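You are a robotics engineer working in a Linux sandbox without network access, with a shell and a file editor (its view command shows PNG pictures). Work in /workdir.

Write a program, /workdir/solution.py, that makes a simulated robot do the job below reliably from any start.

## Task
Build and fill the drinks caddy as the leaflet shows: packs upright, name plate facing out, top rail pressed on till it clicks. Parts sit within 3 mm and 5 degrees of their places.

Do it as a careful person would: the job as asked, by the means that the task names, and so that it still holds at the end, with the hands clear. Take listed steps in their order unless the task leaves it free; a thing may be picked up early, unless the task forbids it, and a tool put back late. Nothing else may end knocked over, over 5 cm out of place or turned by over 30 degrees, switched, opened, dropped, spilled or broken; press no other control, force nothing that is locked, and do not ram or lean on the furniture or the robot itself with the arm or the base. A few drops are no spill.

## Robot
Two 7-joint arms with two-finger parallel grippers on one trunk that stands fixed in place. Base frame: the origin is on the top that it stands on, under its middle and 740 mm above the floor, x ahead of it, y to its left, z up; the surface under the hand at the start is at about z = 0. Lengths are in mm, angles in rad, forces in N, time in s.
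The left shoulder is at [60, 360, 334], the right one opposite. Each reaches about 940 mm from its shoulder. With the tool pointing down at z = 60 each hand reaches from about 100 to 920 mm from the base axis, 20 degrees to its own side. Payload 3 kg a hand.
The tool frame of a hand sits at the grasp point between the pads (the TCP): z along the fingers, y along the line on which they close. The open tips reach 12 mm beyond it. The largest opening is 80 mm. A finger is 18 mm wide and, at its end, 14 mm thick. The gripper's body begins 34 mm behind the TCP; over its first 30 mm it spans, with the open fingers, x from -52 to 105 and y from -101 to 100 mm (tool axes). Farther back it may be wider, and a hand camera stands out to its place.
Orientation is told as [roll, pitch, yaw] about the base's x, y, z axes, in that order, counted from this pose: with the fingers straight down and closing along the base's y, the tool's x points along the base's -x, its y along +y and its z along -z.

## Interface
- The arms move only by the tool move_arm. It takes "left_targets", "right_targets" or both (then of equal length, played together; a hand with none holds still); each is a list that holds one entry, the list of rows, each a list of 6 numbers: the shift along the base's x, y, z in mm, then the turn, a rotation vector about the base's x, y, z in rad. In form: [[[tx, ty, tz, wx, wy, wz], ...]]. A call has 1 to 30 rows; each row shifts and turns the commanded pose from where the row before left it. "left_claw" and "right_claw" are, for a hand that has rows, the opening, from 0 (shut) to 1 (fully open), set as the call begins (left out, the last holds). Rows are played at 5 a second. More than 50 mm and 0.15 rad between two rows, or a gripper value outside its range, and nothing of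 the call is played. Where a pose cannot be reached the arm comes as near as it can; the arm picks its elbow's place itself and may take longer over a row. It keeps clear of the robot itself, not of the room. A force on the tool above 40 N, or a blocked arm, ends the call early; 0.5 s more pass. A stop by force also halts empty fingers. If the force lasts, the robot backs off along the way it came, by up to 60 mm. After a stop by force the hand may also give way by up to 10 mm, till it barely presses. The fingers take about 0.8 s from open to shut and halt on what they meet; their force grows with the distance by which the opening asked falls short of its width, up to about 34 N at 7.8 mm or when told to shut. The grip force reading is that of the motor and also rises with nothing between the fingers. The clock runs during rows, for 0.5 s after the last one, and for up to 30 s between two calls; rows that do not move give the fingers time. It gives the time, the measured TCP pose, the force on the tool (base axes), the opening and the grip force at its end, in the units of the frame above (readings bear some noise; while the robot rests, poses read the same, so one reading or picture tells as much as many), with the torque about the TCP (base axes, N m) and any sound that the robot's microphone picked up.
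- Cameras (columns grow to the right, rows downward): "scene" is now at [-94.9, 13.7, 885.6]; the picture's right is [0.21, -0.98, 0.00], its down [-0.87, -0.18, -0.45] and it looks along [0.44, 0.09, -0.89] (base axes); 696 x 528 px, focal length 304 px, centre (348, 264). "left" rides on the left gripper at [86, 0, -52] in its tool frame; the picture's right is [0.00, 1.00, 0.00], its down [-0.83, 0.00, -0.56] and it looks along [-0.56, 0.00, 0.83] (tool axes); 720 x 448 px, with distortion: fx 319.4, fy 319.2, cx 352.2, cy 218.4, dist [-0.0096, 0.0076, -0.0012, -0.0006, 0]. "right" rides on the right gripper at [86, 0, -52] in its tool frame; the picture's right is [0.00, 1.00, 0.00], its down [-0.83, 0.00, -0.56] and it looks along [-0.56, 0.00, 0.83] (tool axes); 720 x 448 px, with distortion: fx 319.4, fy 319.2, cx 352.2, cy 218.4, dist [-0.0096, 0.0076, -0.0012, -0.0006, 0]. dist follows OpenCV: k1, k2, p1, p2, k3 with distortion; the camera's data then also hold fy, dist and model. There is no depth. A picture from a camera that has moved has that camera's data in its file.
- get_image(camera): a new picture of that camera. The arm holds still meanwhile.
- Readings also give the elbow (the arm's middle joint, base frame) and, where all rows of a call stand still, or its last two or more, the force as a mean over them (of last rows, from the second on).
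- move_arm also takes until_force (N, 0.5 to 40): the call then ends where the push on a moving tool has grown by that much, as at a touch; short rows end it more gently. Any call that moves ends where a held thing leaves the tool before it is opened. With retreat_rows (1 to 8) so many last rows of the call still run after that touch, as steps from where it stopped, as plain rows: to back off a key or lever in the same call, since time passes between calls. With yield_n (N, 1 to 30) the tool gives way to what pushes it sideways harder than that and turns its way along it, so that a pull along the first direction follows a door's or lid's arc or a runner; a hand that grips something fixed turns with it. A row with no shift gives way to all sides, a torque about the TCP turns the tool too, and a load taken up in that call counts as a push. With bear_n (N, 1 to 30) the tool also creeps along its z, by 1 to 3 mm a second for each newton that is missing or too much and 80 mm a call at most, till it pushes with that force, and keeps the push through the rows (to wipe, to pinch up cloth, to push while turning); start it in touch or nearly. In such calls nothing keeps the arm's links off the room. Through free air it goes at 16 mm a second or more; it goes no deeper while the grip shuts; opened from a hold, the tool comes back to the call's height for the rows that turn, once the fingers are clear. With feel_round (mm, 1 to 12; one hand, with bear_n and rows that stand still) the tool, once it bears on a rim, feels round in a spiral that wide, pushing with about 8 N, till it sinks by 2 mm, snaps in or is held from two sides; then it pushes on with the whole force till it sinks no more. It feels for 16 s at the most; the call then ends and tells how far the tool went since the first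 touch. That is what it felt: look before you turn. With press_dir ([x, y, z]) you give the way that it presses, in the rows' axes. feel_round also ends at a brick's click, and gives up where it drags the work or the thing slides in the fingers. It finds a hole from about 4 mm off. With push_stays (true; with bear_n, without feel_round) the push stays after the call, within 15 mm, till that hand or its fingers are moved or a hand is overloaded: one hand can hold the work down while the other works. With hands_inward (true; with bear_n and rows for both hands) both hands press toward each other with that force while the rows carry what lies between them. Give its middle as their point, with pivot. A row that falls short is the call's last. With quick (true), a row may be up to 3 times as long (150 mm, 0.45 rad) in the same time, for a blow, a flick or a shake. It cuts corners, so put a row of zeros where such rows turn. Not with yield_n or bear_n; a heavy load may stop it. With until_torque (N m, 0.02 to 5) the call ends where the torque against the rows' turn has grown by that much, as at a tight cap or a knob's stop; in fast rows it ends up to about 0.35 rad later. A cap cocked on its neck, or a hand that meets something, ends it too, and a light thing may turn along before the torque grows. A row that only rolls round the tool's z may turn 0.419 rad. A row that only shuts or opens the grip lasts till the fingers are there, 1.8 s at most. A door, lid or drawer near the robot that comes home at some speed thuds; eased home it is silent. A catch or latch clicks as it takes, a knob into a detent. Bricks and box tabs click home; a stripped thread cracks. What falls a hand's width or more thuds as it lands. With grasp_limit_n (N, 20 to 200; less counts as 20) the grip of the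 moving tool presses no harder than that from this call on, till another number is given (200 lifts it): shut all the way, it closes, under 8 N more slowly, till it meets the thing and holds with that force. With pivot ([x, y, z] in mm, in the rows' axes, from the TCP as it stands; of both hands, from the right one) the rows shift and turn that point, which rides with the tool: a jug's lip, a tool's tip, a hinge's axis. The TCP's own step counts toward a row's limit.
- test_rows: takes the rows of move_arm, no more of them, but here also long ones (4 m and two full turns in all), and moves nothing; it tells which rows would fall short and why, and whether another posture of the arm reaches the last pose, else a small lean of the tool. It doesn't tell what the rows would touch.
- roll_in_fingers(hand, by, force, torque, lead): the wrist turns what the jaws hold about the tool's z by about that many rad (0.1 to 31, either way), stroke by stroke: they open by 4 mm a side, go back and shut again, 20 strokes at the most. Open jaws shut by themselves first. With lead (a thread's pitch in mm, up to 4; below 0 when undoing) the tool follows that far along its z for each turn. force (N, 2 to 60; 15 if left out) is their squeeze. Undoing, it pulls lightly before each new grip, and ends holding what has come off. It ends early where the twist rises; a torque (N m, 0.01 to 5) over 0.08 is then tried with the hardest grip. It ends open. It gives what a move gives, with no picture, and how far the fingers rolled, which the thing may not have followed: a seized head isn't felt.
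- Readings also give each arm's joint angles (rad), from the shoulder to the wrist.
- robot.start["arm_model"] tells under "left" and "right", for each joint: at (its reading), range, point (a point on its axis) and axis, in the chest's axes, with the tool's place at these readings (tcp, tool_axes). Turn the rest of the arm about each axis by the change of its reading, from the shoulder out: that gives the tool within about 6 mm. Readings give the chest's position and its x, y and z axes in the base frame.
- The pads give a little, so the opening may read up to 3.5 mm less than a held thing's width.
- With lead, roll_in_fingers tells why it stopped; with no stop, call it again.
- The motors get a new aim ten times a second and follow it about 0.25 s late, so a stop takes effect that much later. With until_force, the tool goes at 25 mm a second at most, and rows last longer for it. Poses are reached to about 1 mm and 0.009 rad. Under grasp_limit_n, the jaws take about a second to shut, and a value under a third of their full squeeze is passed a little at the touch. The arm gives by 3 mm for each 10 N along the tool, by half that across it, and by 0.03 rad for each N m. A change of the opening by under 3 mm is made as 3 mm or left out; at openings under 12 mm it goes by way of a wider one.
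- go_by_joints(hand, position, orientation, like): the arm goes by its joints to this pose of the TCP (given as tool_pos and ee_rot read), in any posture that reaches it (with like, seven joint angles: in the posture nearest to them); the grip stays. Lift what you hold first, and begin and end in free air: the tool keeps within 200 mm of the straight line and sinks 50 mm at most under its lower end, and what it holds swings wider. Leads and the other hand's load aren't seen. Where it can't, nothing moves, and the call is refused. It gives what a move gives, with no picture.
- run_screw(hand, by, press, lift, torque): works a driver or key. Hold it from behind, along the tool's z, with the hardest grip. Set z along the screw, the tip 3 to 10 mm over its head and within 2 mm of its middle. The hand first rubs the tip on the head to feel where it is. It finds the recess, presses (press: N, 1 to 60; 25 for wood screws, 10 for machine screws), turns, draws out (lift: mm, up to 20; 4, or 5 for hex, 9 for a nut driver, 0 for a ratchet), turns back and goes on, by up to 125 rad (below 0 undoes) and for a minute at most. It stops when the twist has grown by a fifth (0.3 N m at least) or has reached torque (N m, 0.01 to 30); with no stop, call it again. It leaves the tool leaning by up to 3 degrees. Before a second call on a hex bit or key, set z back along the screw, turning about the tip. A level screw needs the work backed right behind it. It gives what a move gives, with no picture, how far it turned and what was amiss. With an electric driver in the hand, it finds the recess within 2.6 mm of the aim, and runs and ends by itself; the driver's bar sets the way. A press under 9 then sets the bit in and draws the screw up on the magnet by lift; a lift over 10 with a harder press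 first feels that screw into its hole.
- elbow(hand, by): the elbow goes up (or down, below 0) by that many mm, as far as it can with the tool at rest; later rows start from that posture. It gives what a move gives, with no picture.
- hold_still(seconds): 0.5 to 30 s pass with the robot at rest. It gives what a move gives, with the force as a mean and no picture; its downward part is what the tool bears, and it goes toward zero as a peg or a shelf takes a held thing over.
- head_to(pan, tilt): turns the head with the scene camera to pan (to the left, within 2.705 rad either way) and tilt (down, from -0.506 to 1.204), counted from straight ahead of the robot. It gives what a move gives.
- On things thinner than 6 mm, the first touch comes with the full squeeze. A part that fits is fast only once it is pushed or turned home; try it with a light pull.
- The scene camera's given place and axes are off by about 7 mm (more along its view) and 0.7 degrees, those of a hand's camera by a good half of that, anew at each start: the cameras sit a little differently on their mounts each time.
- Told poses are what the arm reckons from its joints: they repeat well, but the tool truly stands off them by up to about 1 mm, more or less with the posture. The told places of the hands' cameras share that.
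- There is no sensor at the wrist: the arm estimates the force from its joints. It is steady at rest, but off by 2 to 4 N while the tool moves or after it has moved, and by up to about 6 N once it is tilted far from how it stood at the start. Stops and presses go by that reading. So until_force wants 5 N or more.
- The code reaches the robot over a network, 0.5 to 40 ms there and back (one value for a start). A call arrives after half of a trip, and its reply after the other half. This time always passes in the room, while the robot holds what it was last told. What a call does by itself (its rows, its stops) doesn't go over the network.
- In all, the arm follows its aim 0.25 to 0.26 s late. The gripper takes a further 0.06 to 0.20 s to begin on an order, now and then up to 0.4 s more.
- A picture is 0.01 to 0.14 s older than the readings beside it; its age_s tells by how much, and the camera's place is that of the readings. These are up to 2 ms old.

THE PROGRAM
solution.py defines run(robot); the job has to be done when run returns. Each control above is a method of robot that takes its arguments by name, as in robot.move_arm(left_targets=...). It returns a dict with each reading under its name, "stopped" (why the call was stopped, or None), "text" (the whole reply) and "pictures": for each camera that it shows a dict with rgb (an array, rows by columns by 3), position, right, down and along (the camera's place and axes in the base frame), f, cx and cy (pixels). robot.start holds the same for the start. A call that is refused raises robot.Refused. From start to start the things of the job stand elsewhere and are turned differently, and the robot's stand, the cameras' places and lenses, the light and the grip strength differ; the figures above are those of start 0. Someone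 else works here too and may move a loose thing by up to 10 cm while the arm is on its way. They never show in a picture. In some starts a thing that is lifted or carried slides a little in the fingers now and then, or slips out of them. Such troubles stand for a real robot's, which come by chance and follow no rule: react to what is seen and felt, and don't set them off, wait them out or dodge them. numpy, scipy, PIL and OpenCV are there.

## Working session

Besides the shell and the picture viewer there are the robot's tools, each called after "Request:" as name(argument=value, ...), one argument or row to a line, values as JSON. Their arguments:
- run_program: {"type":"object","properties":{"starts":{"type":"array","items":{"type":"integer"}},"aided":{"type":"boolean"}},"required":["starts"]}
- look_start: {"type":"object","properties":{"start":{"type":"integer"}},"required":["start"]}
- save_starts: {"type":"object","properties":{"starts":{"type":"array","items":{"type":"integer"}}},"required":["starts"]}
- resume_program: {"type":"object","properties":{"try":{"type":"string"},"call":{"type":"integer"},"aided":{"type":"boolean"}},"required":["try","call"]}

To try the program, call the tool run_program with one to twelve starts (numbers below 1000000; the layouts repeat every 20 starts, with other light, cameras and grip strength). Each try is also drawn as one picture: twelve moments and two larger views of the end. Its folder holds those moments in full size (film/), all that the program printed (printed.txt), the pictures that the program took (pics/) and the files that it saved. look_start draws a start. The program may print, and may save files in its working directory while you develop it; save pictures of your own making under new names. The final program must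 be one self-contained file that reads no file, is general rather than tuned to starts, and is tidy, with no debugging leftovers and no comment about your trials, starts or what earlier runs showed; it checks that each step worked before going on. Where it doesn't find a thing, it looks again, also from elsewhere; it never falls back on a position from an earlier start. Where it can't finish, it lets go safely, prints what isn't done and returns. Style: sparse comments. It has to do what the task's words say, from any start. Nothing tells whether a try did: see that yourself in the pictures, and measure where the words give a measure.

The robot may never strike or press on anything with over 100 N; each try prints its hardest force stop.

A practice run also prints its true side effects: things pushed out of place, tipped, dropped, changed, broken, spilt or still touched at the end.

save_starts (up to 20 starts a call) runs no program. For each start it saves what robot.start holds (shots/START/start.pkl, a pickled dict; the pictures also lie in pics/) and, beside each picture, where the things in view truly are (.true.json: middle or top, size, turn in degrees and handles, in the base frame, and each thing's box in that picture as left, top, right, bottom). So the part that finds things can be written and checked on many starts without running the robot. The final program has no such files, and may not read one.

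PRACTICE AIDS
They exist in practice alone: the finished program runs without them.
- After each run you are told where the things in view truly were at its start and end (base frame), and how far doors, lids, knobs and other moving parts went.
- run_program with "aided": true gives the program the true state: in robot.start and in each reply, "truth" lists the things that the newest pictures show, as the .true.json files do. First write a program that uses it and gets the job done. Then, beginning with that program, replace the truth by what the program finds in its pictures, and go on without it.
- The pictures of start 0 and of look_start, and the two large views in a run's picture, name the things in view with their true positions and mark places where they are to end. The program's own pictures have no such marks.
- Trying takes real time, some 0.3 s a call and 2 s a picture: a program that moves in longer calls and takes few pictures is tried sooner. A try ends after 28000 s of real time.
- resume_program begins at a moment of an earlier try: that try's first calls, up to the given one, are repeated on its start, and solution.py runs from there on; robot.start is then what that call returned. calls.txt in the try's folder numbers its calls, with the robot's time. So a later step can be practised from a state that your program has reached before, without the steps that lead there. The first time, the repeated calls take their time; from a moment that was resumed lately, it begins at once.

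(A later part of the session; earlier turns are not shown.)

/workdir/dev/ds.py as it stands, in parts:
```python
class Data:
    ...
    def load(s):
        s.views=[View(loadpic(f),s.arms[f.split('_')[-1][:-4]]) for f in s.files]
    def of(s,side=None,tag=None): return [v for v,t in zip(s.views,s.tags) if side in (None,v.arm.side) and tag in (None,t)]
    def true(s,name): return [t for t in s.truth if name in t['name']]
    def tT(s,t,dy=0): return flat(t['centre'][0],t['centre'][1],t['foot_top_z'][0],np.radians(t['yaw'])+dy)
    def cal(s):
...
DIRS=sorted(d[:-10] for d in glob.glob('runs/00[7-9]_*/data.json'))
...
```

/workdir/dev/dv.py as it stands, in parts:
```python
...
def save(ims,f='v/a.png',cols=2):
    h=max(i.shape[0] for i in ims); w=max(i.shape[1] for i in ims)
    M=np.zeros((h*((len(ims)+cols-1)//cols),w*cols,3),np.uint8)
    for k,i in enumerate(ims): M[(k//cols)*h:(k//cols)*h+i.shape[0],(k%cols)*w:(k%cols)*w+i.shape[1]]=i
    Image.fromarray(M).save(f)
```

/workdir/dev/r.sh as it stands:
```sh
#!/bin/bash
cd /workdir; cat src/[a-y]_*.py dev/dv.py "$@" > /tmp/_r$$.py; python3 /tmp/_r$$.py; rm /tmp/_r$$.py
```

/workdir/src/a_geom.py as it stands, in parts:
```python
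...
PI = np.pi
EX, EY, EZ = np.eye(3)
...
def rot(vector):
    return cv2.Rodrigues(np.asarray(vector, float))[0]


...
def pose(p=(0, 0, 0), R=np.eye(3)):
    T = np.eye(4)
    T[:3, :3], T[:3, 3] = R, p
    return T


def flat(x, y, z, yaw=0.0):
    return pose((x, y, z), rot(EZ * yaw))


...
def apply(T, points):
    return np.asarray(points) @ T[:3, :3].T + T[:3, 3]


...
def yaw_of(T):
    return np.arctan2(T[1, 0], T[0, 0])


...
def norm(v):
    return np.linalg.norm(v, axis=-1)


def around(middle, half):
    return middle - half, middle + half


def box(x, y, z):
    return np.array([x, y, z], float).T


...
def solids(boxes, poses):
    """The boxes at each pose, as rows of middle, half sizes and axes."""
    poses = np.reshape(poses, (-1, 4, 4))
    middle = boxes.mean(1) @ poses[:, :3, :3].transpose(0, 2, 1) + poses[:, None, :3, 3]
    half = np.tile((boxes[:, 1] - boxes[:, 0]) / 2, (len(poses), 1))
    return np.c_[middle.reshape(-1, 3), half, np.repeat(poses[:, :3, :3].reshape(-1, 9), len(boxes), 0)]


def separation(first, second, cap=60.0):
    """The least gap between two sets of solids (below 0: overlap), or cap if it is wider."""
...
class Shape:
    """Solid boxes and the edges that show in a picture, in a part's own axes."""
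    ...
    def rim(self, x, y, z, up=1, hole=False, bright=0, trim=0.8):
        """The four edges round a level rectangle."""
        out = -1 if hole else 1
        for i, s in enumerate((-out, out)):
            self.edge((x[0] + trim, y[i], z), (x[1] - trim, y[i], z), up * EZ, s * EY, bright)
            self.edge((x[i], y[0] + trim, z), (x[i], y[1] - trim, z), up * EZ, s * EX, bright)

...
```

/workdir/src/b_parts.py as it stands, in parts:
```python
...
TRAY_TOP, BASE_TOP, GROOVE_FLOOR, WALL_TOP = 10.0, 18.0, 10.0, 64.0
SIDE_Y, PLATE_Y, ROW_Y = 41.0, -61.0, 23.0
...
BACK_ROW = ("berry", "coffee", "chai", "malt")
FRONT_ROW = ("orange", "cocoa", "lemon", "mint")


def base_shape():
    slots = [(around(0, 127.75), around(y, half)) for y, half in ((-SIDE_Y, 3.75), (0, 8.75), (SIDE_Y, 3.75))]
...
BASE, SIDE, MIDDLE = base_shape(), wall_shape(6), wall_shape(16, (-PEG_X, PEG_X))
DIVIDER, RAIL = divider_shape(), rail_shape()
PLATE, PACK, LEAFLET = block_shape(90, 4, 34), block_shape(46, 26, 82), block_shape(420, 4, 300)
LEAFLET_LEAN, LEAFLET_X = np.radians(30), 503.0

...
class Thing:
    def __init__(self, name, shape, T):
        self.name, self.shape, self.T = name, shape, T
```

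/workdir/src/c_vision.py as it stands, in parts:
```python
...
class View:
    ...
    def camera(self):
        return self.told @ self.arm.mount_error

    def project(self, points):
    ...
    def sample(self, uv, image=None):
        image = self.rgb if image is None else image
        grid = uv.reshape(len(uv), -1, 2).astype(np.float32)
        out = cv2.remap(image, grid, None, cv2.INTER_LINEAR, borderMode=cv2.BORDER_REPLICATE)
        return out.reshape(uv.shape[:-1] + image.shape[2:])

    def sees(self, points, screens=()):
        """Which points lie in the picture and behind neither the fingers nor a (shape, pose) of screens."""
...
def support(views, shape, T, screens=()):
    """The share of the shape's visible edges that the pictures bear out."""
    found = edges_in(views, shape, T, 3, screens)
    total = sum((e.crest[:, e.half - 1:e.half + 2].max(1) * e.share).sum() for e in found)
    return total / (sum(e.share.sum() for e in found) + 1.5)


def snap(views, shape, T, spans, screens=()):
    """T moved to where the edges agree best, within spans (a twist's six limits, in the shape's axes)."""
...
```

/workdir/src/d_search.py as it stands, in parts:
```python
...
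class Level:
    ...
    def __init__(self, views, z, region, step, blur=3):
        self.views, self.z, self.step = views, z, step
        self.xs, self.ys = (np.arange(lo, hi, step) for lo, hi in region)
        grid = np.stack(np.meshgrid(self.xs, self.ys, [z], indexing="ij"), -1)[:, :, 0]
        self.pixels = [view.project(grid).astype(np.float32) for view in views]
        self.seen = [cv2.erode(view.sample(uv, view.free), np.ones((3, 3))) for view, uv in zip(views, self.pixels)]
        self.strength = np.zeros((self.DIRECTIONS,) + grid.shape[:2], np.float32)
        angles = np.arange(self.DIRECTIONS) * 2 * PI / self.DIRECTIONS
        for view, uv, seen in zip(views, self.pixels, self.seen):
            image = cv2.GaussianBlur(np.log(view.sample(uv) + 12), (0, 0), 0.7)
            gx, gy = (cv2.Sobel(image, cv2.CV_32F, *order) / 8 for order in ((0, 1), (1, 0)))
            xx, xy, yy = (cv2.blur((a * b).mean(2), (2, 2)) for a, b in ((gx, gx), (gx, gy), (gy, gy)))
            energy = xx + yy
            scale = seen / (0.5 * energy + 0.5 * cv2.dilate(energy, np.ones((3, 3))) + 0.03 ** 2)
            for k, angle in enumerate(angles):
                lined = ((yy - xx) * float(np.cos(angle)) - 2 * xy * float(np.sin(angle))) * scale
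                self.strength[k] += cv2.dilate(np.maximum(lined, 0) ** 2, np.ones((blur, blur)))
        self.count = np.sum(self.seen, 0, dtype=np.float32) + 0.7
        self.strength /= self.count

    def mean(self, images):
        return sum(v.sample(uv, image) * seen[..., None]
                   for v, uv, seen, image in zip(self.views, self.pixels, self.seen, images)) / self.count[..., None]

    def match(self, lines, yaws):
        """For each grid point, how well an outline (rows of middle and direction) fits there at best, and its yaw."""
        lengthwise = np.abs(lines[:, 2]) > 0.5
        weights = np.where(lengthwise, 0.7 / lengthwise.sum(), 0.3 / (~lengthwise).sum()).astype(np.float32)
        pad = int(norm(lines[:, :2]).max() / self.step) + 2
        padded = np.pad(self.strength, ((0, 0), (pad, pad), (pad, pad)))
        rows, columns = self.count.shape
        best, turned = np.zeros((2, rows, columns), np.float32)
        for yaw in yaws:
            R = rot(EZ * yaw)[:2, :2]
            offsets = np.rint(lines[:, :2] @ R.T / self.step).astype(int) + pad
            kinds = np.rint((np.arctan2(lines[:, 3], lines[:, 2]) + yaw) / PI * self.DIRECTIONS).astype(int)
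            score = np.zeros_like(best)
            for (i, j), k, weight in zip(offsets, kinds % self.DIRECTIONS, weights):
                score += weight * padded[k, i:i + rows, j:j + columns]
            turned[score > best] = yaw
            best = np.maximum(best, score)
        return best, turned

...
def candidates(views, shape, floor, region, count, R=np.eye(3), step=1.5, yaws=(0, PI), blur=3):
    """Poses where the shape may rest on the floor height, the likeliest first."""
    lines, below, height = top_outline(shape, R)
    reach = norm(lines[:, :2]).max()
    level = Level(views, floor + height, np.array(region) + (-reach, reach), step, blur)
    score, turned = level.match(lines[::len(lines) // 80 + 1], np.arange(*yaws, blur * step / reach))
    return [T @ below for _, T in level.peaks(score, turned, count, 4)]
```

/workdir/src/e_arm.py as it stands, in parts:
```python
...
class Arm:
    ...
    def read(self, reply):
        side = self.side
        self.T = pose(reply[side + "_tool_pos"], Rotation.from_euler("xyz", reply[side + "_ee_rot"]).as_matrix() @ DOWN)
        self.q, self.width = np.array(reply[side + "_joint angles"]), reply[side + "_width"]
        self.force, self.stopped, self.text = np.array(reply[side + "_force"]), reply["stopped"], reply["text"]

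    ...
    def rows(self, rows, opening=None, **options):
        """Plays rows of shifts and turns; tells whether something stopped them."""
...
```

```bash
cd /workdir && python3 -c "
import json,numpy as np
np.set_printoptions(suppress=True,linewidth=150)
L=json.load(open('runs/005_start0/log.json'))
for l in L: print('%-7s'%l['tag'],np.round(l['cum'],3)[[1,2,5]],np.round(np.array(l['pos'])-[294,150,120],1),np.round((np.array(l['rot'])-[0,0,.8])*1e3))
"; sed -n 1,12p runs/005_start0/calls.txt | cut -c1-200
```

```text
arrive  [0. 0. 0.] [ 0.5 -0.2 -0.2] [-4.  0. -2.]
again   [0. 0. 0.] [ 0.5 -0.2 -0.2] [-4.  0. -2.]
hold    [0. 0. 0.] [ 0.5 -0.3 -0.7] [-2. -2. -6.]
hold    [0. 0. 0.] [ 0.4 -0.3 -0.7] [-2. -2. -6.]
zero    [0. 0. 0.] [ 0.4 -0.3 -0.7] [-2. -2. -6.]
yaw+    [0.    0.    0.003] [ 0.5 -0.3 -0.7] [-1. -2.  3.]
yaw+    [0.    0.    0.006] [ 0.4 -0.5 -0.7] [-1. -2.  3.]
yaw+    [0.    0.    0.009] [ 0.4 -0.5 -0.6] [-1. -2.  3.]
yaw+    [0.    0.    0.012] [ 0.4 -0.5 -0.7] [-2. -2. 12.]
yaw+    [0.    0.    0.015] [ 0.4 -0.5 -0.7] [-2. -2. 12.]
yaw-    [0.    0.    0.012] [ 0.4 -0.5 -0.7] [-2. -2. 12.]
yaw-    [0.    0.    0.009] [ 0.4 -0.5 -0.7] [-2. -2. 12.]
yaw-    [0.    0.    0.006] [ 0.4 -0.6 -0.8] [-2. -2.  2.]
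yaw-    [0.    0.    0.003] [ 0.4 -0.5 -0.7] [-2. -2.  2.]
yaw-    [0. 0. 0.] [ 0.4 -0.5 -0.7] [-2. -2.  2.]
y+      [0.4 0.  0. ] [ 0.4 -0.5 -0.7] [-2. -2.  2.]
y+      [0.8 0.  0. ] [ 0.3  0.4 -0.7] [-2. -2.  2.]
y+      [1.2 0.  0. ] [ 0.3  0.3 -0.8] [-2. -2.  2.]
y+      [1.6 0.  0. ] [ 0.3  0.4 -0.7] [-2. -2.  2.]
y-      [1.2 0.  0. ] [ 0.3  0.4 -0.8] [-2. -2.  2.]
y-      [0.8 0.  0. ] [ 0.3  0.3 -0.8] [-2. -2.  2.]
y-      [0.4 0.  0. ] [ 0.3  0.4 -0.7] [-2. -2.  2.]
y-      [0. 0. 0.] [ 0.6 -0.5 -0.9] [-2. -2.  2.]
z-      [ 0. -4.  0.] [ 0.5 -0.5 -4. ] [-2. -2.  2.]
z-      [ 0. -8.  0.] [ 0.4 -0.3 -8.6] [-2. -2.  2.]
z-      [  0. -12.   0.] [  0.3  -0.2 -13. ] [-2. -2.  2.]
z+      [ 0. -8.  0.] [ 0.5 -0.4 -8.3] [-2. -2.  2.]
z+      [ 0. -4.  0.] [ 0.6 -0.6 -4.3] [-2. -2.  2.]
z+      [0. 0. 0.] [ 0.4 -0.8 -0.9] [-2. -2.  2.]
from+   [0. 0. 0.] [ 0.2 -0.7 -0.8] [-2. -2. -4.]
from-   [0. 0. 0.] [ 0.9 -0.3 -0.4] [ 0. -2. -4.]
fromx+  [0. 0. 0.] [ 0.9 -0.7 -0.4] [0. 0. 1.]
fromy+  [0. 0. 0.] [ 0.4 -0.5 -0.8] [ 2. -2.  1.]
from+   [0. 0. 0.] [ 1.  -0.4 -1.1] [2. 0. 3.]
from-   [0. 0. 0.] [ 0.3 -0.2 -0.2] [ 2.  0. -2.]
fromx+  [0. 0. 0.] [ 0.5 -1.3 -0.7] [ 0.  0. -4.]
fromy+  [0. 0. 0.] [ 0.8 -0.8 -0.7] [ 2. -2. -4.]
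1 2.3 s move_arm
2 4.0 s move_arm
3 5.9 s move_arm
4 5.9 s get_image
5 5.9 s get_image
6 7.4 s hold_still
7 7.4 s get_image
8 10.0 s hold_still
9 10.0 s get_image
10 10.7 s move_arm
11 10.7 s get_image
12 11.4 s move_arm
```

```bash
cd /workdir && cat > dev/t5.py <<'EOF'
RESTS=(np.eye(3), rot(EZ*PI/2)@rot(EX*PI/2), rot(EY*PI/2))
def face_points(shape,axis,side,n=(20,20),inset=.85):
    u=np.stack(np.meshgrid(*[np.linspace(-inset,inset,k) for k in n],indexing='ij'),-1)
    return np.insert(u,axis,side,-1)*(shape.hi-shape.lo)/2+(shape.hi+shape.lo)/2
def patches(views,shape,T,axis,side,screens,n=(20,20),inset=.85):
    P=apply(T,face_points(shape,axis,side,n,inset)); out=[]
    for v in views:
        ray=v.camera[:3,3]-P.mean((0,1)); f=ray@T[:3,axis]*side/norm(ray)
        if f>.25:
            ok=v.sees(P.reshape(-1,3),screens).reshape(n)
            if ok.mean()>.3: out.append((v.sample(v.project(P)),ok,f*v.f[0]/norm(ray)))
    return out
def chroma(rgb): return np.log((rgb[...,[0,2]]+5)/(rgb[...,1:2]+5))
ALL=[]; rows=[]
for d in DIRS:
    D=Data(d).cal(); views=D.of('right','survey'); t0=time.time(); found=[]
    for floor in (0,10):
        for k,R in enumerate(RESTS):
            for rank,T in enumerate(candidates(views,PACK,floor,((200,600),(-500,130)),12,R)):
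                T=fit(views,PACK,T,RESTING,spreads=(3,2,1.3,1)); found.append((support(views,PACK,T),T,floor,k,rank))
    found.sort(key=lambda f:-f[0]); keep=[]
    for f in found:
        if all(separation(solids(PACK.boxes,f[1]),solids(PACK.boxes,g[1]))>-3 for g in keep): keep.append(f)
    keep=[f[1] for f in keep[:8]]
    other=[(DIVIDER,D.tT(t,PI/2)) for t in D.true('divider')]
    tb=D.tT(D.true('base')[0])
    wood=np.median(np.vstack([chroma(p[ok]) for p,ok,_ in patches(views+D.of('right','base'),BASE,tb,2,1,[])]),0)
    print(d,'wood',wood)
    for T in keep:
        scr=other+[(PACK,U) for U in keep if U is not T]
        T2=snap(views,PACK,T,(3,3,3,.2,.2,.2),scr); T2=fit(views,PACK,T2,ANYHOW,scr)
        s1,s2=support(views,PACK,fit(views,PACK,T,RESTING,scr),scr),support(views,PACK,T2,scr)
        if s2>s1+.05: T=T2
        c=apply(T,(0,0,41)); t=min(D.true('pack'),key=lambda t:norm(c-t['centre']))
        px=np.vstack([p[ok] for a in range(3) for s in (-1,1) for p,ok,_ in patches(views,PACK,T,a,s,scr)])
        ch=chroma(px); br=px.mean(1); lit=br>np.percentile(br,50)
        top=np.vstack([p[ok] for a in range(3) for s in (-1,1) if T[2,a]*s>.7 for p,ok,_ in patches(views,PACK,T,a,s,scr)])
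        print('  %.2f %.2f'%(s1,s2),np.round(c),t['name'][:6] if norm(c-t['centre'])<30 else '-     ','tilt %.0f'%np.degrees(np.arccos(T2[2,2])),'all',np.round(np.median(ch,0)-wood,2),'lit',np.round(np.median(ch[lit],0)-wood,2),'top',np.round(np.median(chroma(top),0)-wood,2),np.round(np.median(top,0)))
        if abs(T[2,2])<.7 or d[-1]=='1':
            ims=[]
            for a,s,n in ((2,1,(46,26)),(2,-1,(46,26)),(1,1,(46,82)),(1,-1,(46,82))):
                pp=sorted(patches(views,PACK,T,a,s,scr,n,1),key=lambda p:-p[2]*p[1].mean())
                for k in range(2): ims.append(pp[k][0]*pp[k][1][...,None] if len(pp)>k else np.zeros(n+(3,))); ims.append(np.full((46,2,3),255))
            rows.append(np.hstack(ims))
        ALL.append((d,T))
pickle.dump(ALL,open('/tmp/packs.pkl','wb'))
Image.fromarray(cv2.resize((255*(np.vstack(rows)/255)**.7).astype(np.uint8),None,fx=2.5,fy=2.5)).save('v/a.png')
EOF
dev/r.sh dev/ds.py dev/t5.py
```

```text
runs/007_start101 wood [ 0.258 -0.423]
  0.86 0.86 [445. -16.  51.] -      tilt 0 all [-0.26  0.47] lit [-0.33  0.57] top [-0.49  0.76] [ 71.  92. 130.]
  0.84 0.84 [ 542. -134.   23.] orange tilt 90 all [ 0.31 -0.54] lit [ 0.29 -0.43] top [ 0.31 -0.49] [164.  93.  34.]
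  0.86 0.86 [388. -69.  52.] -      tilt 0 all [0.56 0.15] lit [0.26 0.3 ] top [0.55 0.3 ] [159.  66.  57.]
  0.83 0.83 [ 535. -243.   23.] lemon  tilt 90 all [-0.05 -0.69] lit [-0.07 -0.66] top [-0.07 -0.7 ] [131. 107.  30.]
  0.82 0.82 [ 362. -220.   51.] berry  tilt 0 all [0.12 0.51] lit [0.03 0.57] top [0.12 0.8 ] [89. 57. 91.]
  0.85 0.86 [408.  54.  41.] coffee tilt 0 all [-0.15  0.34] lit [-0.2   0.35] top [-0.19  0.37] [45. 42. 41.]
  0.81 0.81 [ 435. -168.   51.] mint d tilt 0 all [-0.44 -0.08] lit [-0.39  0.08] top [-0.58  0.01] [64. 99. 61.]
  0.82 0.82 [ 367. -150.   52.] cocoa  tilt 0 all [0.15 0.03] lit [-0.02  0.25] top [0.08 0.21] [96. 65. 51.]
runs/007_start102 wood [ 0.189 -0.424]
  0.80 0.80 [410. -50.  41.] orange tilt 0 all [ 0.25 -0.35] lit [ 0.23 -0.27] top [ 0.26 -0.43] [171. 107.  44.]
  0.81 0.81 [ 356. -206.   51.] -      tilt 0 all [0.58 0.22] lit [0.39 0.29] top [0.61 0.29] [120.  47.  41.]
  0.79 0.79 [ 447. -133.   51.] -      tilt 0 all [-0.38  0.61] lit [-0.34  0.56] top [-0.54  0.77] [ 47.  72. 106.]
  0.78 0.78 [ 376. -115.   51.] mint d tilt 0 all [-0.42 -0.13] lit [-0.41  0.1 ] top [-0.57  0.04] [ 68. 105.  69.]
  0.80 0.80 [ 445. -330.   51.] lemon  tilt 0 all [-0.06 -0.82] lit [-0.07 -0.77] top [-0.07 -0.79] [124. 109.  29.]
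  0.75 0.78 [ 444. -258.   51.] coffee tilt 1 all [-0.12  0.21] lit [-0.16  0.31] top [-0.19  0.34] [24. 23. 21.]
  0.72 0.73 [ 379. -331.   51.] berry  tilt 0 all [0.12 0.54] lit [-0.04  0.56] top [0.04 0.65] [59. 40. 64.]
  0.75 0.75 [ 378. -259.   51.] cocoa  tilt 1 all [ 0.21 -0.02] lit [0.08 0.16] top [0.21 0.04] [57. 34. 19.]
runs/007_start103 wood [ 0.193 -0.408]
  0.82 0.82 [ 450. -326.   12.] lemon  tilt 90 all [-0.05 -0.73] lit [-0.06 -0.74] top [-0.07 -0.76] [130. 113.  30.]
  0.80 0.80 [473. -87.  51.] -      tilt 0 all [0.46 0.13] lit [0.34 0.27] top [0.46 0.29] [162.  67.  59.]
  0.79 0.79 [367. -33.  51.] mint d tilt 0 all [-0.32 -0.08] lit [-0.32  0.08] top [-0.47  0.1 ] [ 98. 131.  94.]
  0.78 0.78 [ 433. -153.   51.] coffee tilt 0 all [-0.12  0.26] lit [-0.18  0.34] top [-0.18  0.35] [55. 54. 51.]
  0.81 0.82 [412.  50.  41.] orange tilt 1 all [ 0.26 -0.35] lit [ 0.21 -0.26] top [ 0.26 -0.51] [216. 134.  50.]
  0.81 0.82 [447. -18.  51.] -      tilt 0 all [-0.24  0.5 ] lit [-0.29  0.54] top [-0.48  0.74] [ 76. 105. 148.]
  0.76 0.76 [ 380. -233.   51.] berry  tilt 0 all [0.11 0.52] lit [0.04 0.58] top [0.1  0.75] [92. 65. 97.]
  0.73 0.73 [ 380. -162.   51.] cocoa  tilt 1 all [0.16 0.03] lit [-0.01  0.26] top [0.06 0.22] [94. 69. 56.]
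runs/007_start104 wood [ 0.202 -0.406]
  0.85 0.85 [459. -76.  51.] orange tilt 0 all [ 0.26 -0.43] lit [ 0.18 -0.19] top [ 0.26 -0.44] [190. 122.  45.]
  0.80 0.80 [ 435. -236.   51.] lemon  tilt 0 all [-0.04 -0.69] lit [-0.07 -0.67] top [-0.08 -0.71] [103.  90.  26.]
  0.80 0.80 [ 378. -232.   51.] berry  tilt 0 all [0.13 0.6 ] lit [0.06 0.67] top [0.12 0.83] [81. 56. 89.]
  0.86 0.86 [444. -16.  51.] -      tilt 0 all [-0.31  0.59] lit [-0.37  0.63] top [-0.53  0.79] [ 66.  94. 141.]
  0.80 0.80 [378. -88.  52.] -      tilt 0 all [0.48 0.23] lit [0.32 0.34] top [0.51 0.33] [157.  74.  68.]
  0.79 0.79 [ 425. -145.   51.] coffee tilt 0 all [-0.12  0.29] lit [-0.19  0.37] top [-0.2   0.37] [48. 47. 47.]
  0.76 0.76 [378. -16.  51.] mint d tilt 0 all [-0.33 -0.05] lit [-0.38  0.16] top [-0.6   0.02] [ 77. 123.  79.]
  0.74 0.75 [ 363. -158.   51.] cocoa  tilt 0 all [0.16 0.03] lit [0.03 0.21] top [0.1  0.22] [92. 63. 51.]
runs/007_start105 wood [ 0.242 -0.371]
  0.78 0.78 [ 518. -388.   13.] lemon  tilt 90 all [-0.03 -0.76] lit [-0.06 -0.78] top [-0.06 -0.8 ] [129. 106.  29.]
  0.80 0.80 [432. -47.  41.] -      tilt 0 all [-0.32  0.53] lit [-0.33  0.55] top [-0.51  0.76] [ 72.  94. 140.]
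  0.68 0.69 [ 529. -171.   14.] orange tilt 90 all [ 0.28 -0.38] lit [ 0.2  -0.26] top [ 0.27 -0.42] [143.  95.  33.]
  0.70 0.70 [ 364. -304.   51.] cocoa  tilt 0 all [ 0.28 -0.06] lit [0.07 0.13] top [0.19 0.08] [63. 35. 23.]
  0.68 0.69 [ 365. -128.   51.] mint d tilt 0 all [-0.36 -0.07] lit [-0.32  0.08] top [-0.55  0.04] [ 83. 124.  84.]
  0.73 0.74 [ 353. -368.   51.] berry  tilt 1 all [0.08 0.53] lit [-0.07  0.47] top [-0.02  0.59] [79. 62. 80.]
  0.70 0.71 [ 376. -201.   51.] -      tilt 1 all [0.58 0.21] lit [0.36 0.3 ] top [0.58 0.29] [136.  52.  48.]
  0.63 0.65 [ 418. -170.   51.] coffee tilt 1 all [-0.1   0.26] lit [-0.18  0.35] top [-0.18  0.36] [50. 47. 46.]
runs/007_start113 wood [ 0.236 -0.407]
  0.84 0.85 [444. -17.  51.] -      tilt 0 all [-0.32  0.53] lit [-0.47  0.74] top [-0.53  0.81] [ 61.  85. 130.]
  0.80 0.80 [406.  10.  51.] mint d tilt 0 all [-0.41 -0.07] lit [-0.51  0.05] top [-0.64  0.01] [ 73. 114.  73.]
  0.77 0.77 [ 445. -233.   51.] lemon  tilt 0 all [-0.04 -0.74] lit [-0.07 -0.69] top [-0.08 -0.73] [107.  90.  26.]
  0.83 0.84 [459.  52.  41.] -      tilt 0 all [0.44 0.24] lit [0.63 0.29] top [0.74 0.29] [156.  54.  47.]
  0.72 0.72 [374. -68.  51.] coffee tilt 0 all [-0.1   0.24] lit [-0.19  0.35] top [-0.2   0.39] [51. 49. 48.]
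  0.72 0.73 [ 390. -248.   51.] berry  tilt 1 all [0.13 0.53] lit [0.06 0.61] top [0.13 0.82] [67. 46. 69.]
  0.72 0.74 [ 379. -142.   51.] cocoa  tilt 0 all [ 0.17 -0.  ] lit [-0.01  0.26] top [0.09 0.22] [91. 61. 49.]
  0.57 0.80 [269.  73.  23.] orange tilt 79 all [ 0.23 -0.26] lit [ 0.15 -0.1 ] top [ 0.13 -0.11] [213. 139.  81.]
```

View /workdir/v/a.png

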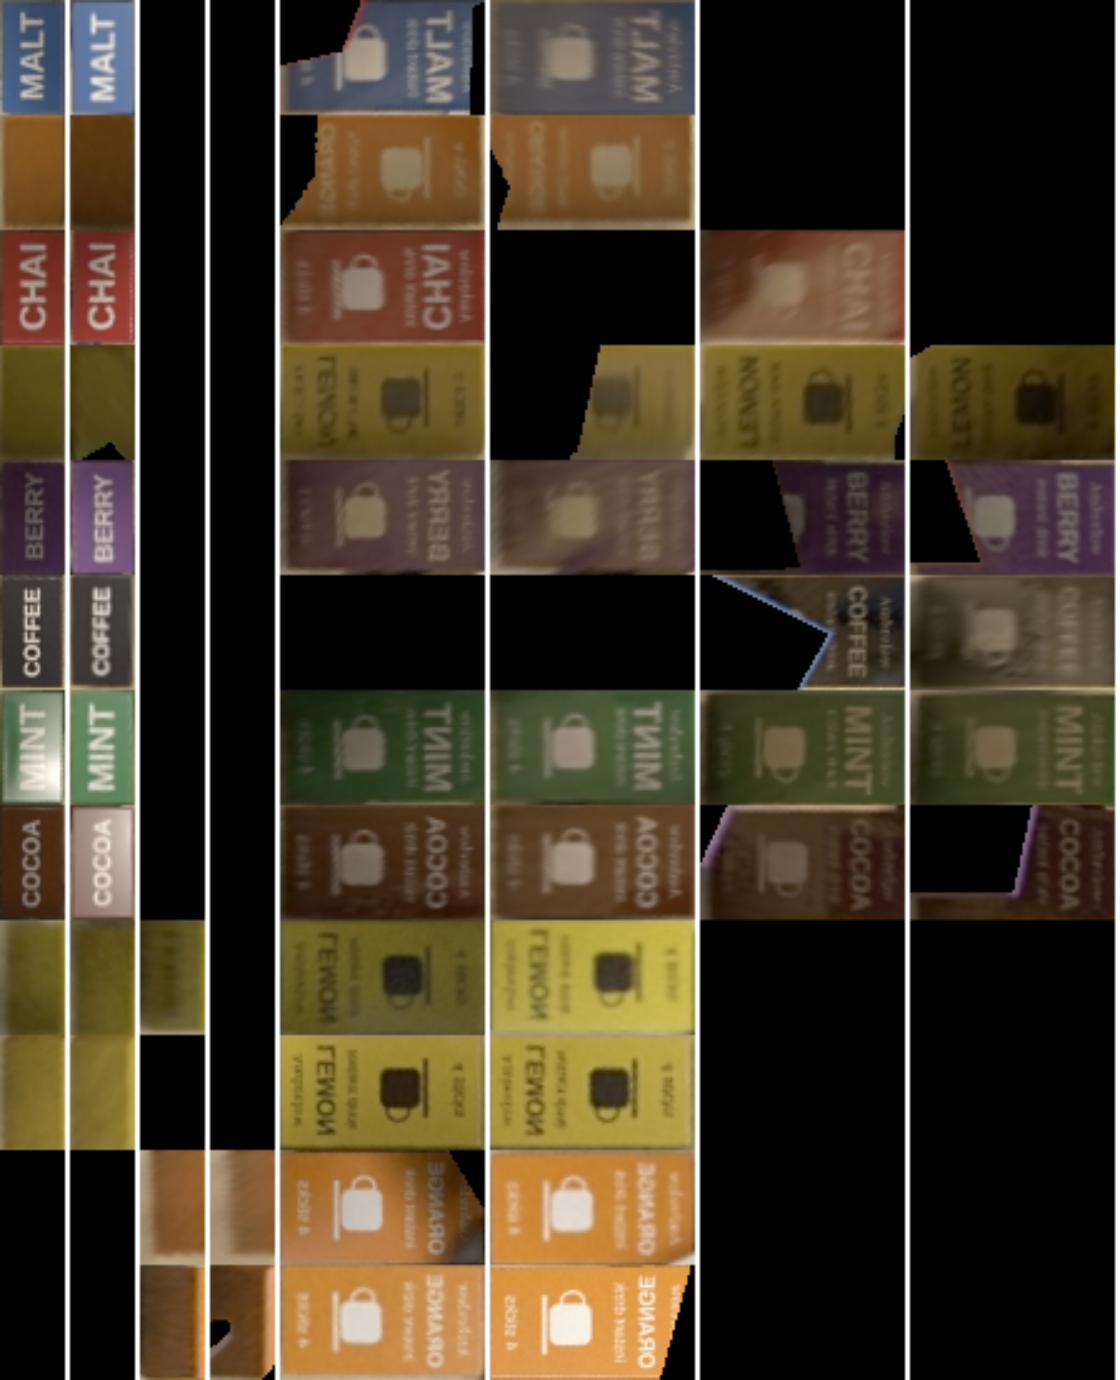

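```bash
cd /workdir && python3 - <<'EOF'
import re
p='src/d_search.py'; s=open(p).read()
s=s.replace("""        lengthwise = np.abs(lines[:, 2]) > 0.5
""","""        lengthwise = np.abs(lines[:, 2 + np.abs(lines[:, 2:]).sum(0).argmax()]) > 0.5
""")
s+='''

def overlaps(shape, T, others):
    return any(separation(solids(shape.boxes, T), solids(other.boxes, at), 1) < -2 for other, at in others)


def search(views, shape, region, count, floors, rests, screens):
    """Up to count poses where the pictures show the shape, apart from the screens and from each other."""
    rough = [fit(views, shape, T, spreads=(3, 2, 1.3, 1)) for floor in floors for R in rests
             for T in candidates(views, shape, floor, region, count + 5, R)]
    kept = []
    for T in sorted(rough, key=lambda T: -support(views, shape, T)):
        if len(kept) < count and not overlaps(shape, T, [*screens, *kept]):
            kept.append((shape, T))
    found = []
    for item in kept:
        others = [*screens, *(other for other in kept if other is not item)]
        T = fit(views, shape, snap(views, shape, item[1], (3, 3, 1.5, 0, 0, 0.02), others), RESTING, others)
        score = support(views, shape, T, others)
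        if len(rests) > 1:
            turn = 16 / np.max(shape.hi - shape.lo)
            leaning = fit(views, shape, snap(views, shape, T, (3, 3, 3, turn, turn, turn), others), ANYHOW, others)
            if support(views, shape, leaning, others) > score + 0.05:
                score, T = support(views, shape, leaning, others), leaning
        found.append((score, T))
    return sorted(found, key=lambda item: -item[0])


def patches(views, shape, T, axis, side, screens):
    """One face of a block as each view shows it: colours at about 2 mm, which of them are seen, and how squarely."""
    half = (shape.hi - shape.lo) / 2
    spans = [np.linspace(2 - h, h - 2, int(h)) for h in np.delete(half, axis)]
    grid = np.insert(np.stack(np.meshgrid(*spans, indexing="ij"), -1), axis, side * half[axis], -1)
    points = apply(T, grid + shape.lo + half)
    for view in views:
        ray = view.camera[:3, 3] - points.mean((0, 1))
        facing = side * ray @ T[:3, axis] / norm(ray)
        if facing > 0.25:
            seen = view.sees(points.reshape(-1, 3), screens).reshape(points.shape[:2])
            if seen.mean() > 0.3:
                yield view.sample(view.project(points)), seen, facing


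def tint_of(views, T, screens):
    """A pack's colour, as the logarithms of red and of blue over green."""
    total, weight = np.zeros(2), 1e-6
    for axis, side in itertools.product(range(3), (-1, 1)):
        for rgb, seen, facing in patches(views, PACK, T, axis, side, screens):
            w = facing ** 2 * np.sqrt(seen.sum())
            total += w * np.median(np.log((rgb[seen][:, [0, 2]] + 5) / (rgb[seen][:, 1:2] + 5)), 0)
            weight += w
    return total / weight


def uprightness(views, T, screens):
    """Above 0 where the cup that is printed on a pack's wide faces lies in the half that T takes for the lower."""
    votes = []
    for side in (-1, 1):
        for rgb, seen, facing in patches(views, PACK, T, 1, side, screens):
            if seen[3:-3, 14:27].mean() > 0.9:
                grey = np.log(rgb.mean(2) + 8)
                ink = np.abs(grey[9:14].mean(0) - (grey[:2].mean(0) + grey[-2:].mean(0)) / 2)
                lower, upper = ink[13:18].mean(), ink[-18:-13].mean()
                votes.append(facing * (lower - upper) / (lower + upper + 0.1))
    return sum(votes)


def lettering(views, T, side, screens):
    """How strongly one face of the name plate is printed, or None if no view shows it."""
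    marks = []
    for rgb, seen, _ in patches(views, PLATE, T, 1, side, screens):
        if seen[5:-5, 6:13].mean() > 0.8:
            marks.append(np.abs(np.diff(np.log(rgb.mean(2) + 8), axis=0))[5:-5, 6:13].mean())
    return max(marks, default=None)
'''
open(p,'w').write(s)
p='src/b_parts.py'; s=open(p).read()
s=s.replace('''FRONT_ROW = ("orange", "cocoa", "lemon", "mint")
''','''FRONT_ROW = ("orange", "cocoa", "lemon", "mint")
TINTS = {"berry": (0.34, 0.13), "coffee": (0.10, -0.14), "chai": (0.74, -0.21), "malt": (-0.09, 0.13),
         "orange": (0.49, -0.81), "cocoa": (0.41, -0.41), "lemon": (0.17, -1.15), "mint": (-0.16, -0.48)}
''')
s=s.replace('''LEAFLET_LEAN, LEAFLET_X''','''SLOT = Shape([box(around(0, 45.5), around(PLATE_Y, 2.65), (0, 1))])
SLOT.rim(around(0, 45.5), around(PLATE_Y, 2.65), BASE_TOP, hole=True, bright=1)
RESTS = (np.eye(3), rot(EX * PI / 2), rot(EY * PI / 2))
ABOUT_FACE, HEAD_DOWN = flat(0, 0, 0, PI), pose((0, 0, 82), rot(EY * PI))
LEAFLET_LEAN, LEAFLET_X''',1)
s=s.replace('''        self.name, self.shape, self.T = name, shape, T
''','''        self.name, self.shape, self.T = name, shape, T
        self.home = None

    @property
    def middle(self):
        return apply(self.T, (self.shape.lo + self.shape.hi) / 2)
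''')
open(p,'w').write(s)
EOF
cat > dev/t6.py <<'EOF'
stats={}
for d in DIRS:
    D=Data(d).cal(); views=D.of('right','survey'); t0=time.time()
    tb=D.tT(D.true('base')[0]); scr=[(BASE,tb)]
    print(d,'slot',[round(support(D.of(h,'base'),SLOT,fit(D.of(h,'base'),BASE,tb)@F),2) for h in ('left','right') for F in (np.eye(4),ABOUT_FACE)])
    for vs in (D.of('left','survey'),D.of('left'),D.views):
        G=[fit(vs,LEAFLET,snap(vs,LEAFLET,leaning(LEAFLET_X,y),(25,6,4,0,0,0)),(8,8,2,.005,.005,.01)) for y in range(70,330,40)]
        print(' leaflet',[(round(support(vs,LEAFLET,T),2),*np.round(T[:2,3]).astype(int).tolist()) for T in G])
    scr.append((LEAFLET,max(G,key=lambda T:support(vs,LEAFLET,T))))
    reg=((180,600),(-500,130))
    F=search(views,DIVIDER,reg,6,(10,),RESTS[:1],scr); print(' div',np.round([f[0] for f in F],2)); scr+=[(DIVIDER,f[1]) for f in F[:5]]
    F=search(views,PACK,reg,10,(0,10),RESTS,scr); print(' pack',np.round([f[0] for f in F],2))
    for s,T in F:
        o=scr+[(PACK,U) for _,U in F[:8] if U is not T]
        t=tint_of(views,T,o); n=min(TINTS,key=lambda n:norm(t-TINTS[n]))
        if s>.6: stats.setdefault(n,[]).append(t)
        print('   %.2f %s %.2f up %.1f tilt %.0f'%(s,n,norm(t-TINTS[n]),uprightness(views,T,o),np.degrees(np.arccos(T[2,2]))),end='')
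    print(); scr+=[(PACK,f[1]) for f in F[:8]]
    F=search(views,PLATE,reg,2,(10,),RESTS[:1],scr); print(' plate',np.round([f[0] for f in F],2),np.round(yaw_of(F[0][1]),2),[lettering(views,F[0][1],s,scr) for s in (-1,1)],'%.1f s'%(time.time()-t0))
for n,v in stats.items(): print(n,len(v),np.round(np.mean(v,0),2),np.round(np.std(v,0),2))
EOF
dev/r.sh dev/ds.py dev/t6.py | sed 's/np.float64//g;s/np.float32//g'
```

```text
runs/007_start101 slot [(0.91), (0.11), (0.9), (0.11)]
 leaflet [((0.48), 497, 65), ((0.41), 498, 105), ((0.46), 504, 176), ((0.63), 502, 188), ((0.31), 503, 221), ((0.32), 504, 265), ((0.33), 498, 294)]
 leaflet [((0.5), 498, 68), ((0.42), 501, 104), ((0.41), 500, 129), ((0.62), 500, 188), ((0.39), 503, 220), ((0.47), 498, 294), ((0.47), 498, 294)]
 leaflet [((0.38), 497, 68), ((0.34), 498, 102), ((0.36), 500, 169), ((0.42), 500, 179), ((0.39), 502, 222), ((0.41), 499, 269), ((0.43), 498, 326)]
 div [0.89 0.89 0.84 0.78 0.77]
 pack [0.86 0.86 0.85 0.84 0.83 0.82 0.82 0.81 0.5  0.49]
   0.86 malt 0.08 up 0.6 tilt 0   0.86 chai 0.13 up 0.4 tilt 0   0.85 coffee 0.04 up 0.2 tilt 0   0.84 orange 0.11 up -0.8 tilt 90   0.83 lemon 0.06 up -1.3 tilt 90   0.82 berry 0.13 up 1.1 tilt 0   0.82 cocoa 0.03 up 0.8 tilt 0   0.81 mint 0.08 up 1.5 tilt 0   0.50 cocoa 0.17 up 0.0 tilt 90   0.49 cocoa 0.12 up -0.0 tilt 90
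 plate [0.84 0.7 ] 1.57 [(0.035033707), None] 14.6 s
runs/007_start102 slot [(0.85), (0.1), (0.84), (0.11)]
 leaflet [((0.77), 495, 82), ((0.63), 503, 84), ((0.38), 495, 158), ((0.36), 495, 180), ((0.36), 495, 256), ((0.37), 495, 256), ((0.34), 495, 329)]
 leaflet [((0.75), 496, 82), ((0.59), 495, 102), ((0.46), 495, 169), ((0.44), 495, 178), ((0.41), 495, 245), ((0.43), 495, 256), ((0.4), 495, 289)]
 leaflet [((0.52), 495, 89), ((0.53), 495, 89), ((0.45), 500, 156), ((0.45), 495, 191), ((0.43), 495, 248), ((0.43), 494, 292), ((0.42), 494, 292)]
 div [0.83 0.79 0.72 0.72 0.71 0.49]
 pack [0.81 0.81 0.79 0.78 0.78 0.76 0.75 0.72 0.52 0.51]
   0.81 chai 0.09 up 0.9 tilt 0   0.81 lemon 0.07 up 0.3 tilt 0   0.79 orange 0.12 up 1.0 tilt 0   0.78 malt 0.14 up 1.5 tilt 0   0.78 mint 0.17 up 0.6 tilt 0   0.76 coffee 0.06 up 0.5 tilt 0   0.75 cocoa 0.01 up 0.4 tilt 0   0.72 berry 0.12 up 0.4 tilt 0   0.52 cocoa 0.24 up 0.5 tilt 90   0.51 cocoa 0.21 up -0.5 tilt 0
 plate [0.73 0.62] 1.58 [(0.03501331), None] 10.6 s
runs/007_start103 slot [(0.9), (0.09), (0.92), (0.11)]
 leaflet [((0.44), 498, 57), ((0.53), 499, 105), ((0.64), 495, 129), ((0.68), 501, 213), ((0.67), 500, 213), ((0.35), 505, 246), ((0.39), 500, 318)]
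 leaflet [((0.56), 496, 63), ((0.52), 498, 104), ((0.44), 499, 145), ((0.61), 501, 213), ((0.61), 501, 213), ((0.5), 499, 252), ((0.48), 499, 319)]
 leaflet [((0.42), 497, 61), ((0.45), 497, 100), ((0.44), 497, 148), ((0.61), 498, 212), ((0.59), 498, 212), ((0.58), 498, 253), ((0.49), 498, 319)]
 div [0.87 0.83 0.79 0.77 0.77]
 pack [0.82 0.81 0.81 0.8  0.79 0.78 0.76 0.73 0.47 0.38]
   0.82 lemon 0.05 up -4.4 tilt 90   0.81 malt 0.13 up 0.7 tilt 0   0.81 orange 0.09 up 0.4 tilt 0   0.80 chai 0.03 up 0.9 tilt 0   0.79 mint 0.10 up 0.7 tilt 0   0.78 coffee 0.04 up 0.1 tilt 0   0.76 berry 0.14 up 0.5 tilt 0   0.73 cocoa 0.09 up 0.2 tilt 0   0.47 coffee 0.21 up -0.4 tilt 90   0.38 cocoa 0.13 up -0.0 tilt 90
 plate [0.78 0.74] 1.57 [(0.022823364), None] 11.0 s
runs/007_start104 slot [(0.91), (0.11), (0.89), (0.09)]
 leaflet [((0.64), 494, 73), ((0.64), 494, 116), ((0.81), 494, 171), ((0.66), 503, 178), ((0.5), 494, 220), ((0.49), 494, 263), ((0.46), 494, 313)]
 leaflet [((0.51), 501, 68), ((0.54), 500, 115), ((0.65), 500, 171), ((0.62), 500, 182), ((0.52), 499, 217), ((0.52), 500, 257), ((0.48), 500, 313)]
 leaflet [((0.33), 498, 62), ((0.35), 498, 102), ((0.47), 499, 171), ((0.43), 502, 186), ((0.38), 502, 221), ((0.41), 500, 261), ((0.38), 500, 318)]
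 div [0.83 0.82 0.78 0.76 0.73]
 pack [0.86 0.85 0.8  0.8  0.8  0.8  0.77 0.75 0.48 0.47]
   0.86 malt 0.26 up 0.6 tilt 0   0.85 orange 0.08 up 0.6 tilt 0   0.80 chai 0.01 up 0.5 tilt 0   0.80 coffee 0.08 up 0.6 tilt 0   0.80 berry 0.18 up 0.1 tilt 0   0.80 lemon 0.06 up 1.3 tilt 0   0.77 mint 0.21 up 0.5 tilt 0   0.75 cocoa 0.09 up 0.6 tilt 0   0.48 coffee 0.19 up -0.1 tilt 90   0.47 coffee 0.20 up 0.0 tilt 90
 plate [0.78 0.49] 1.57 [(0.043794908), None] 12.1 s
runs/007_start105 slot [(0.88), (0.11), (0.81), (0.13)]
 leaflet [((0.6), 500, 70), ((0.36), 500, 100), ((0.28), 500, 152), ((0.25), 498, 184), ((0.25), 497, 250), ((0.29), 498, 282), ((0.29), 497, 286)]
 leaflet [((0.64), 498, 70), ((0.58), 492, 103), ((0.41), 499, 153), ((0.35), 499, 176), ((0.31), 499, 233), ((0.31), 499, 281), ((0.44), 493, 286)]
 leaflet [((0.54), 495, 78), ((0.47), 495, 129), ((0.47), 495, 155), ((0.47), 495, 186), ((0.45), 495, 236), ((0.51), 494, 286), ((0.5), 495, 286)]
 div [0.77 0.76 0.74 0.66 0.66]
 pack [0.8  0.78 0.76 0.73 0.7  0.7  0.7  0.67 0.49 0.43]
   0.80 malt 0.18 up 1.3 tilt 0   0.78 lemon 0.02 up 3.7 tilt 90   0.76 orange 0.06 up 3.0 tilt 90   0.73 berry 0.10 up 0.8 tilt 0   0.70 chai 0.12 up 0.2 tilt 0   0.70 cocoa 0.08 up 0.5 tilt 0   0.70 mint 0.10 up 0.8 tilt 0   0.67 coffee 0.04 up 0.4 tilt 0   0.49 cocoa 0.10 up 0.2 tilt 90   0.43 cocoa 0.19 up 0.1 tilt 90
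 plate [0.79 0.68] 1.5 [None, None] 13.9 s
runs/007_start113 slot [(0.88), (0.08), (0.85), (0.11)]
 leaflet [((0.56), 495, 72), ((0.56), 495, 115), ((0.73), 494, 172), ((0.73), 494, 181), ((0.49), 494, 222), ((0.47), 494, 264), ((0.44), 494, 315)]
 leaflet [((0.61), 494, 58), ((0.65), 494, 97), ((0.8), 493, 172), ((0.88), 493, 181), ((0.65), 493, 221), ((0.65), 493, 265), ((0.6), 493, 320)]
 leaflet [((0.32), 502, 70), ((0.38), 501, 121), ((0.52), 494, 173), ((0.51), 500, 193), ((0.52), 494, 236), ((0.52), 494, 287), ((0.54), 493, 287)]
 div [0.76 0.76 0.75 0.74 0.69]
 pack [0.89 0.84 0.8  0.77 0.74 0.72 0.72 0.6  0.59 0.46]
   0.89 chai 0.18 up 0.2 tilt 0   0.84 malt 0.17 up 0.2 tilt 0   0.80 mint 0.15 up 0.3 tilt 0   0.77 lemon 0.02 up 0.6 tilt 0   0.74 cocoa 0.03 up 1.5 tilt 0   0.72 berry 0.13 up 1.3 tilt 0   0.72 coffee 0.02 up 0.7 tilt 0   0.60 coffee 0.16 up 0.0 tilt 0   0.59 cocoa 0.21 up -0.9 tilt 90   0.46 coffee 0.21 up -0.1 tilt 90
 plate [0.72 0.49] 1.58 [(0.031760443), None] 12.5 s
malt 6 [-0.2   0.25] [0.04 0.05]
chai 6 [ 0.81 -0.23] [0.07 0.04]
coffee 6 [ 0.1  -0.17] [0.03 0.03]
orange 5 [ 0.49 -0.89] [0.04 0.03]
lemon 6 [ 0.17 -1.14] [0.03 0.04]
berry 6 [0.34 0.26] [0.04 0.03]
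cocoa 6 [ 0.41 -0.37] [0.04 0.02]
mint 6 [-0.29 -0.47] [0.04 0.05]
```

```bash
cd /workdir && cat > dev/t7.py <<'EOF'
ims=[]
for d in DIRS:
    D=Data(d).cal(); T=leaning(497,180)
    g=np.stack(np.meshgrid(np.arange(-330,330,2.),[-2],np.arange(330,-40,-2.),indexing='ij'),-1)[:,0].transpose(1,0,2)
    P=apply(T,g); row=[]
    for vs in (D.of('left','survey'),D.of('right','survey')):
        acc=np.zeros(P.shape[:2]+(3,)); n=np.zeros(P.shape[:2])
        for v in vs:
            ok=v.sees(P.reshape(-1,3)).reshape(P.shape[:2]); acc+=v.sample(v.project(P))*ok[...,None]; n+=ok
        row.append((acc/np.maximum(n,1)[...,None]).astype(np.uint8))
    ims+=row
save(ims,cols=4)
EOF
dev/r.sh dev/ds.py dev/t7.py
```

```text
Traceback (most recent call last):
  File "/tmp/_r2588.py", line 922, in <module>
    ok=v.sees(P.reshape(-1,3)).reshape(P.shape[:2]); acc+=v.sample(v.project(P))*ok[...,None]; n+=ok
       ~~~~~~^^^^^^^^^^^^^^^^^
  File "/tmp/_r2588.py", line 336, in sees
    ok = self.sample(self.project(points), self.free) > 0
         ~~~~~~~~~~~^^^^^^^^^^^^^^^^^^^^^^^^^^^^^^^^^
  File "/tmp/_r2588.py", line 331, in sample
    out = cv2.remap(image, grid, None, cv2.INTER_LINEAR, borderMode=cv2.BORDER_REPLICATE)
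cv2.error: OpenCV(4.12.0) /io/opencv/modules/imgproc/src/imgwarp.cpp:1713: error: (-215:Assertion failed) dst.cols < SHRT_MAX && dst.rows < SHRT_MAX && src.cols < SHRT_MAX && src.rows < SHRT_MAX in function 'remap'
```

View /workdir/v/a.png

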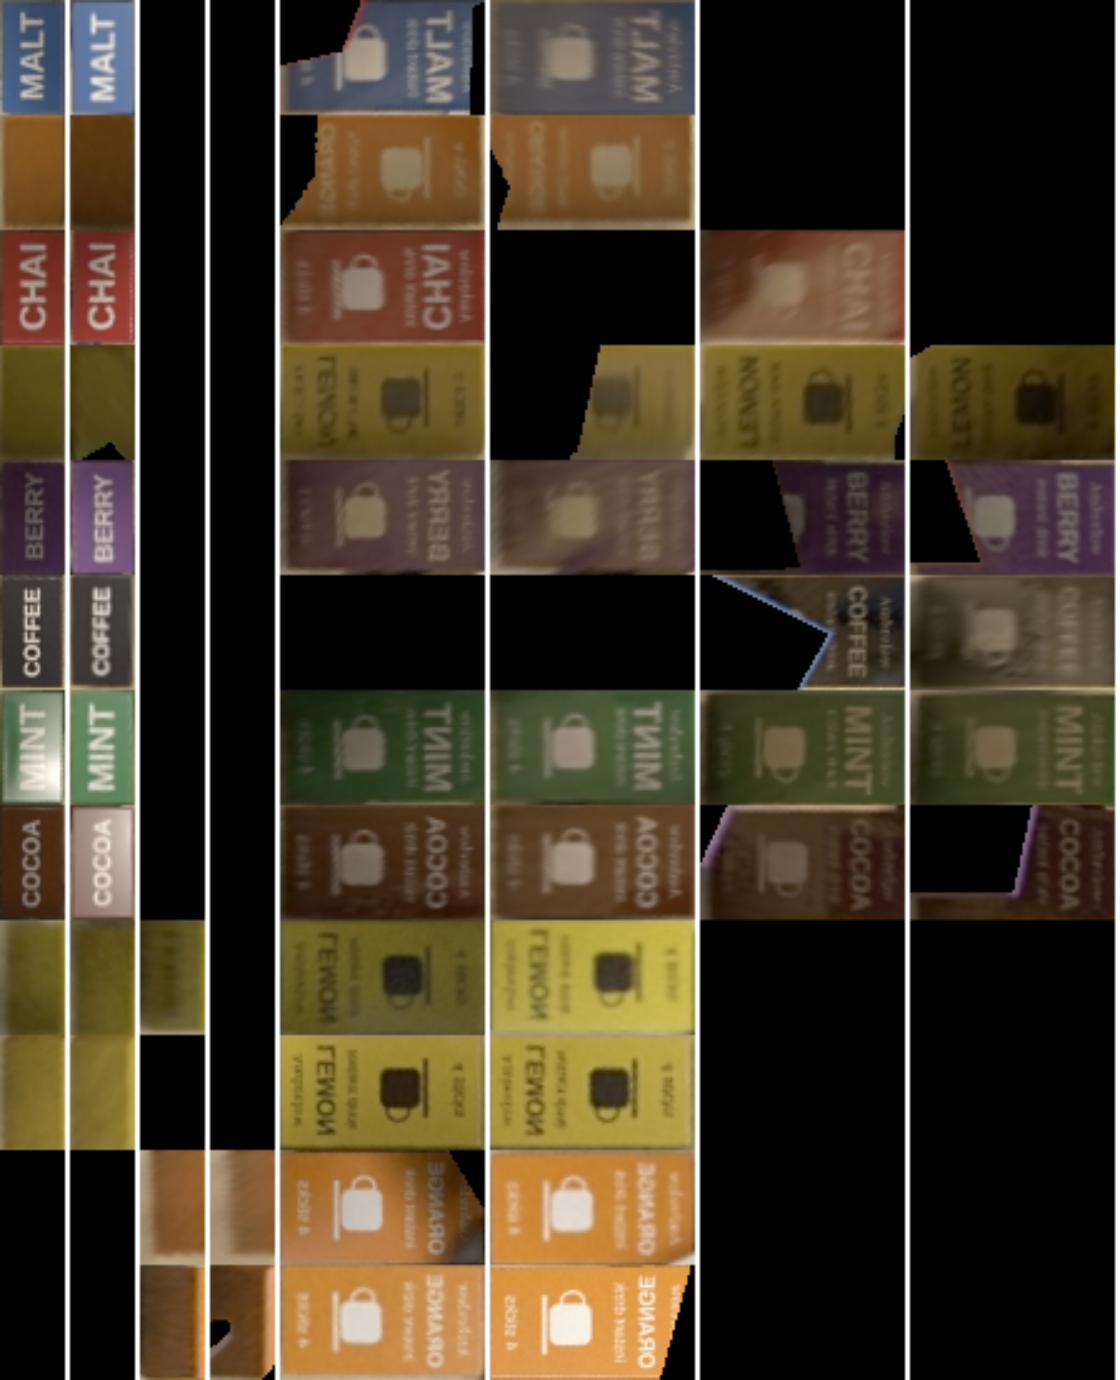

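```bash
cd /workdir && sed -i 's/ok=v.sees(P.reshape(-1,3)).reshape(P.shape\[:2\])/ok=v.sees(P)/' dev/t7.py && dev/r.sh dev/ds.py dev/t7.py
```

```text
(no output)
```

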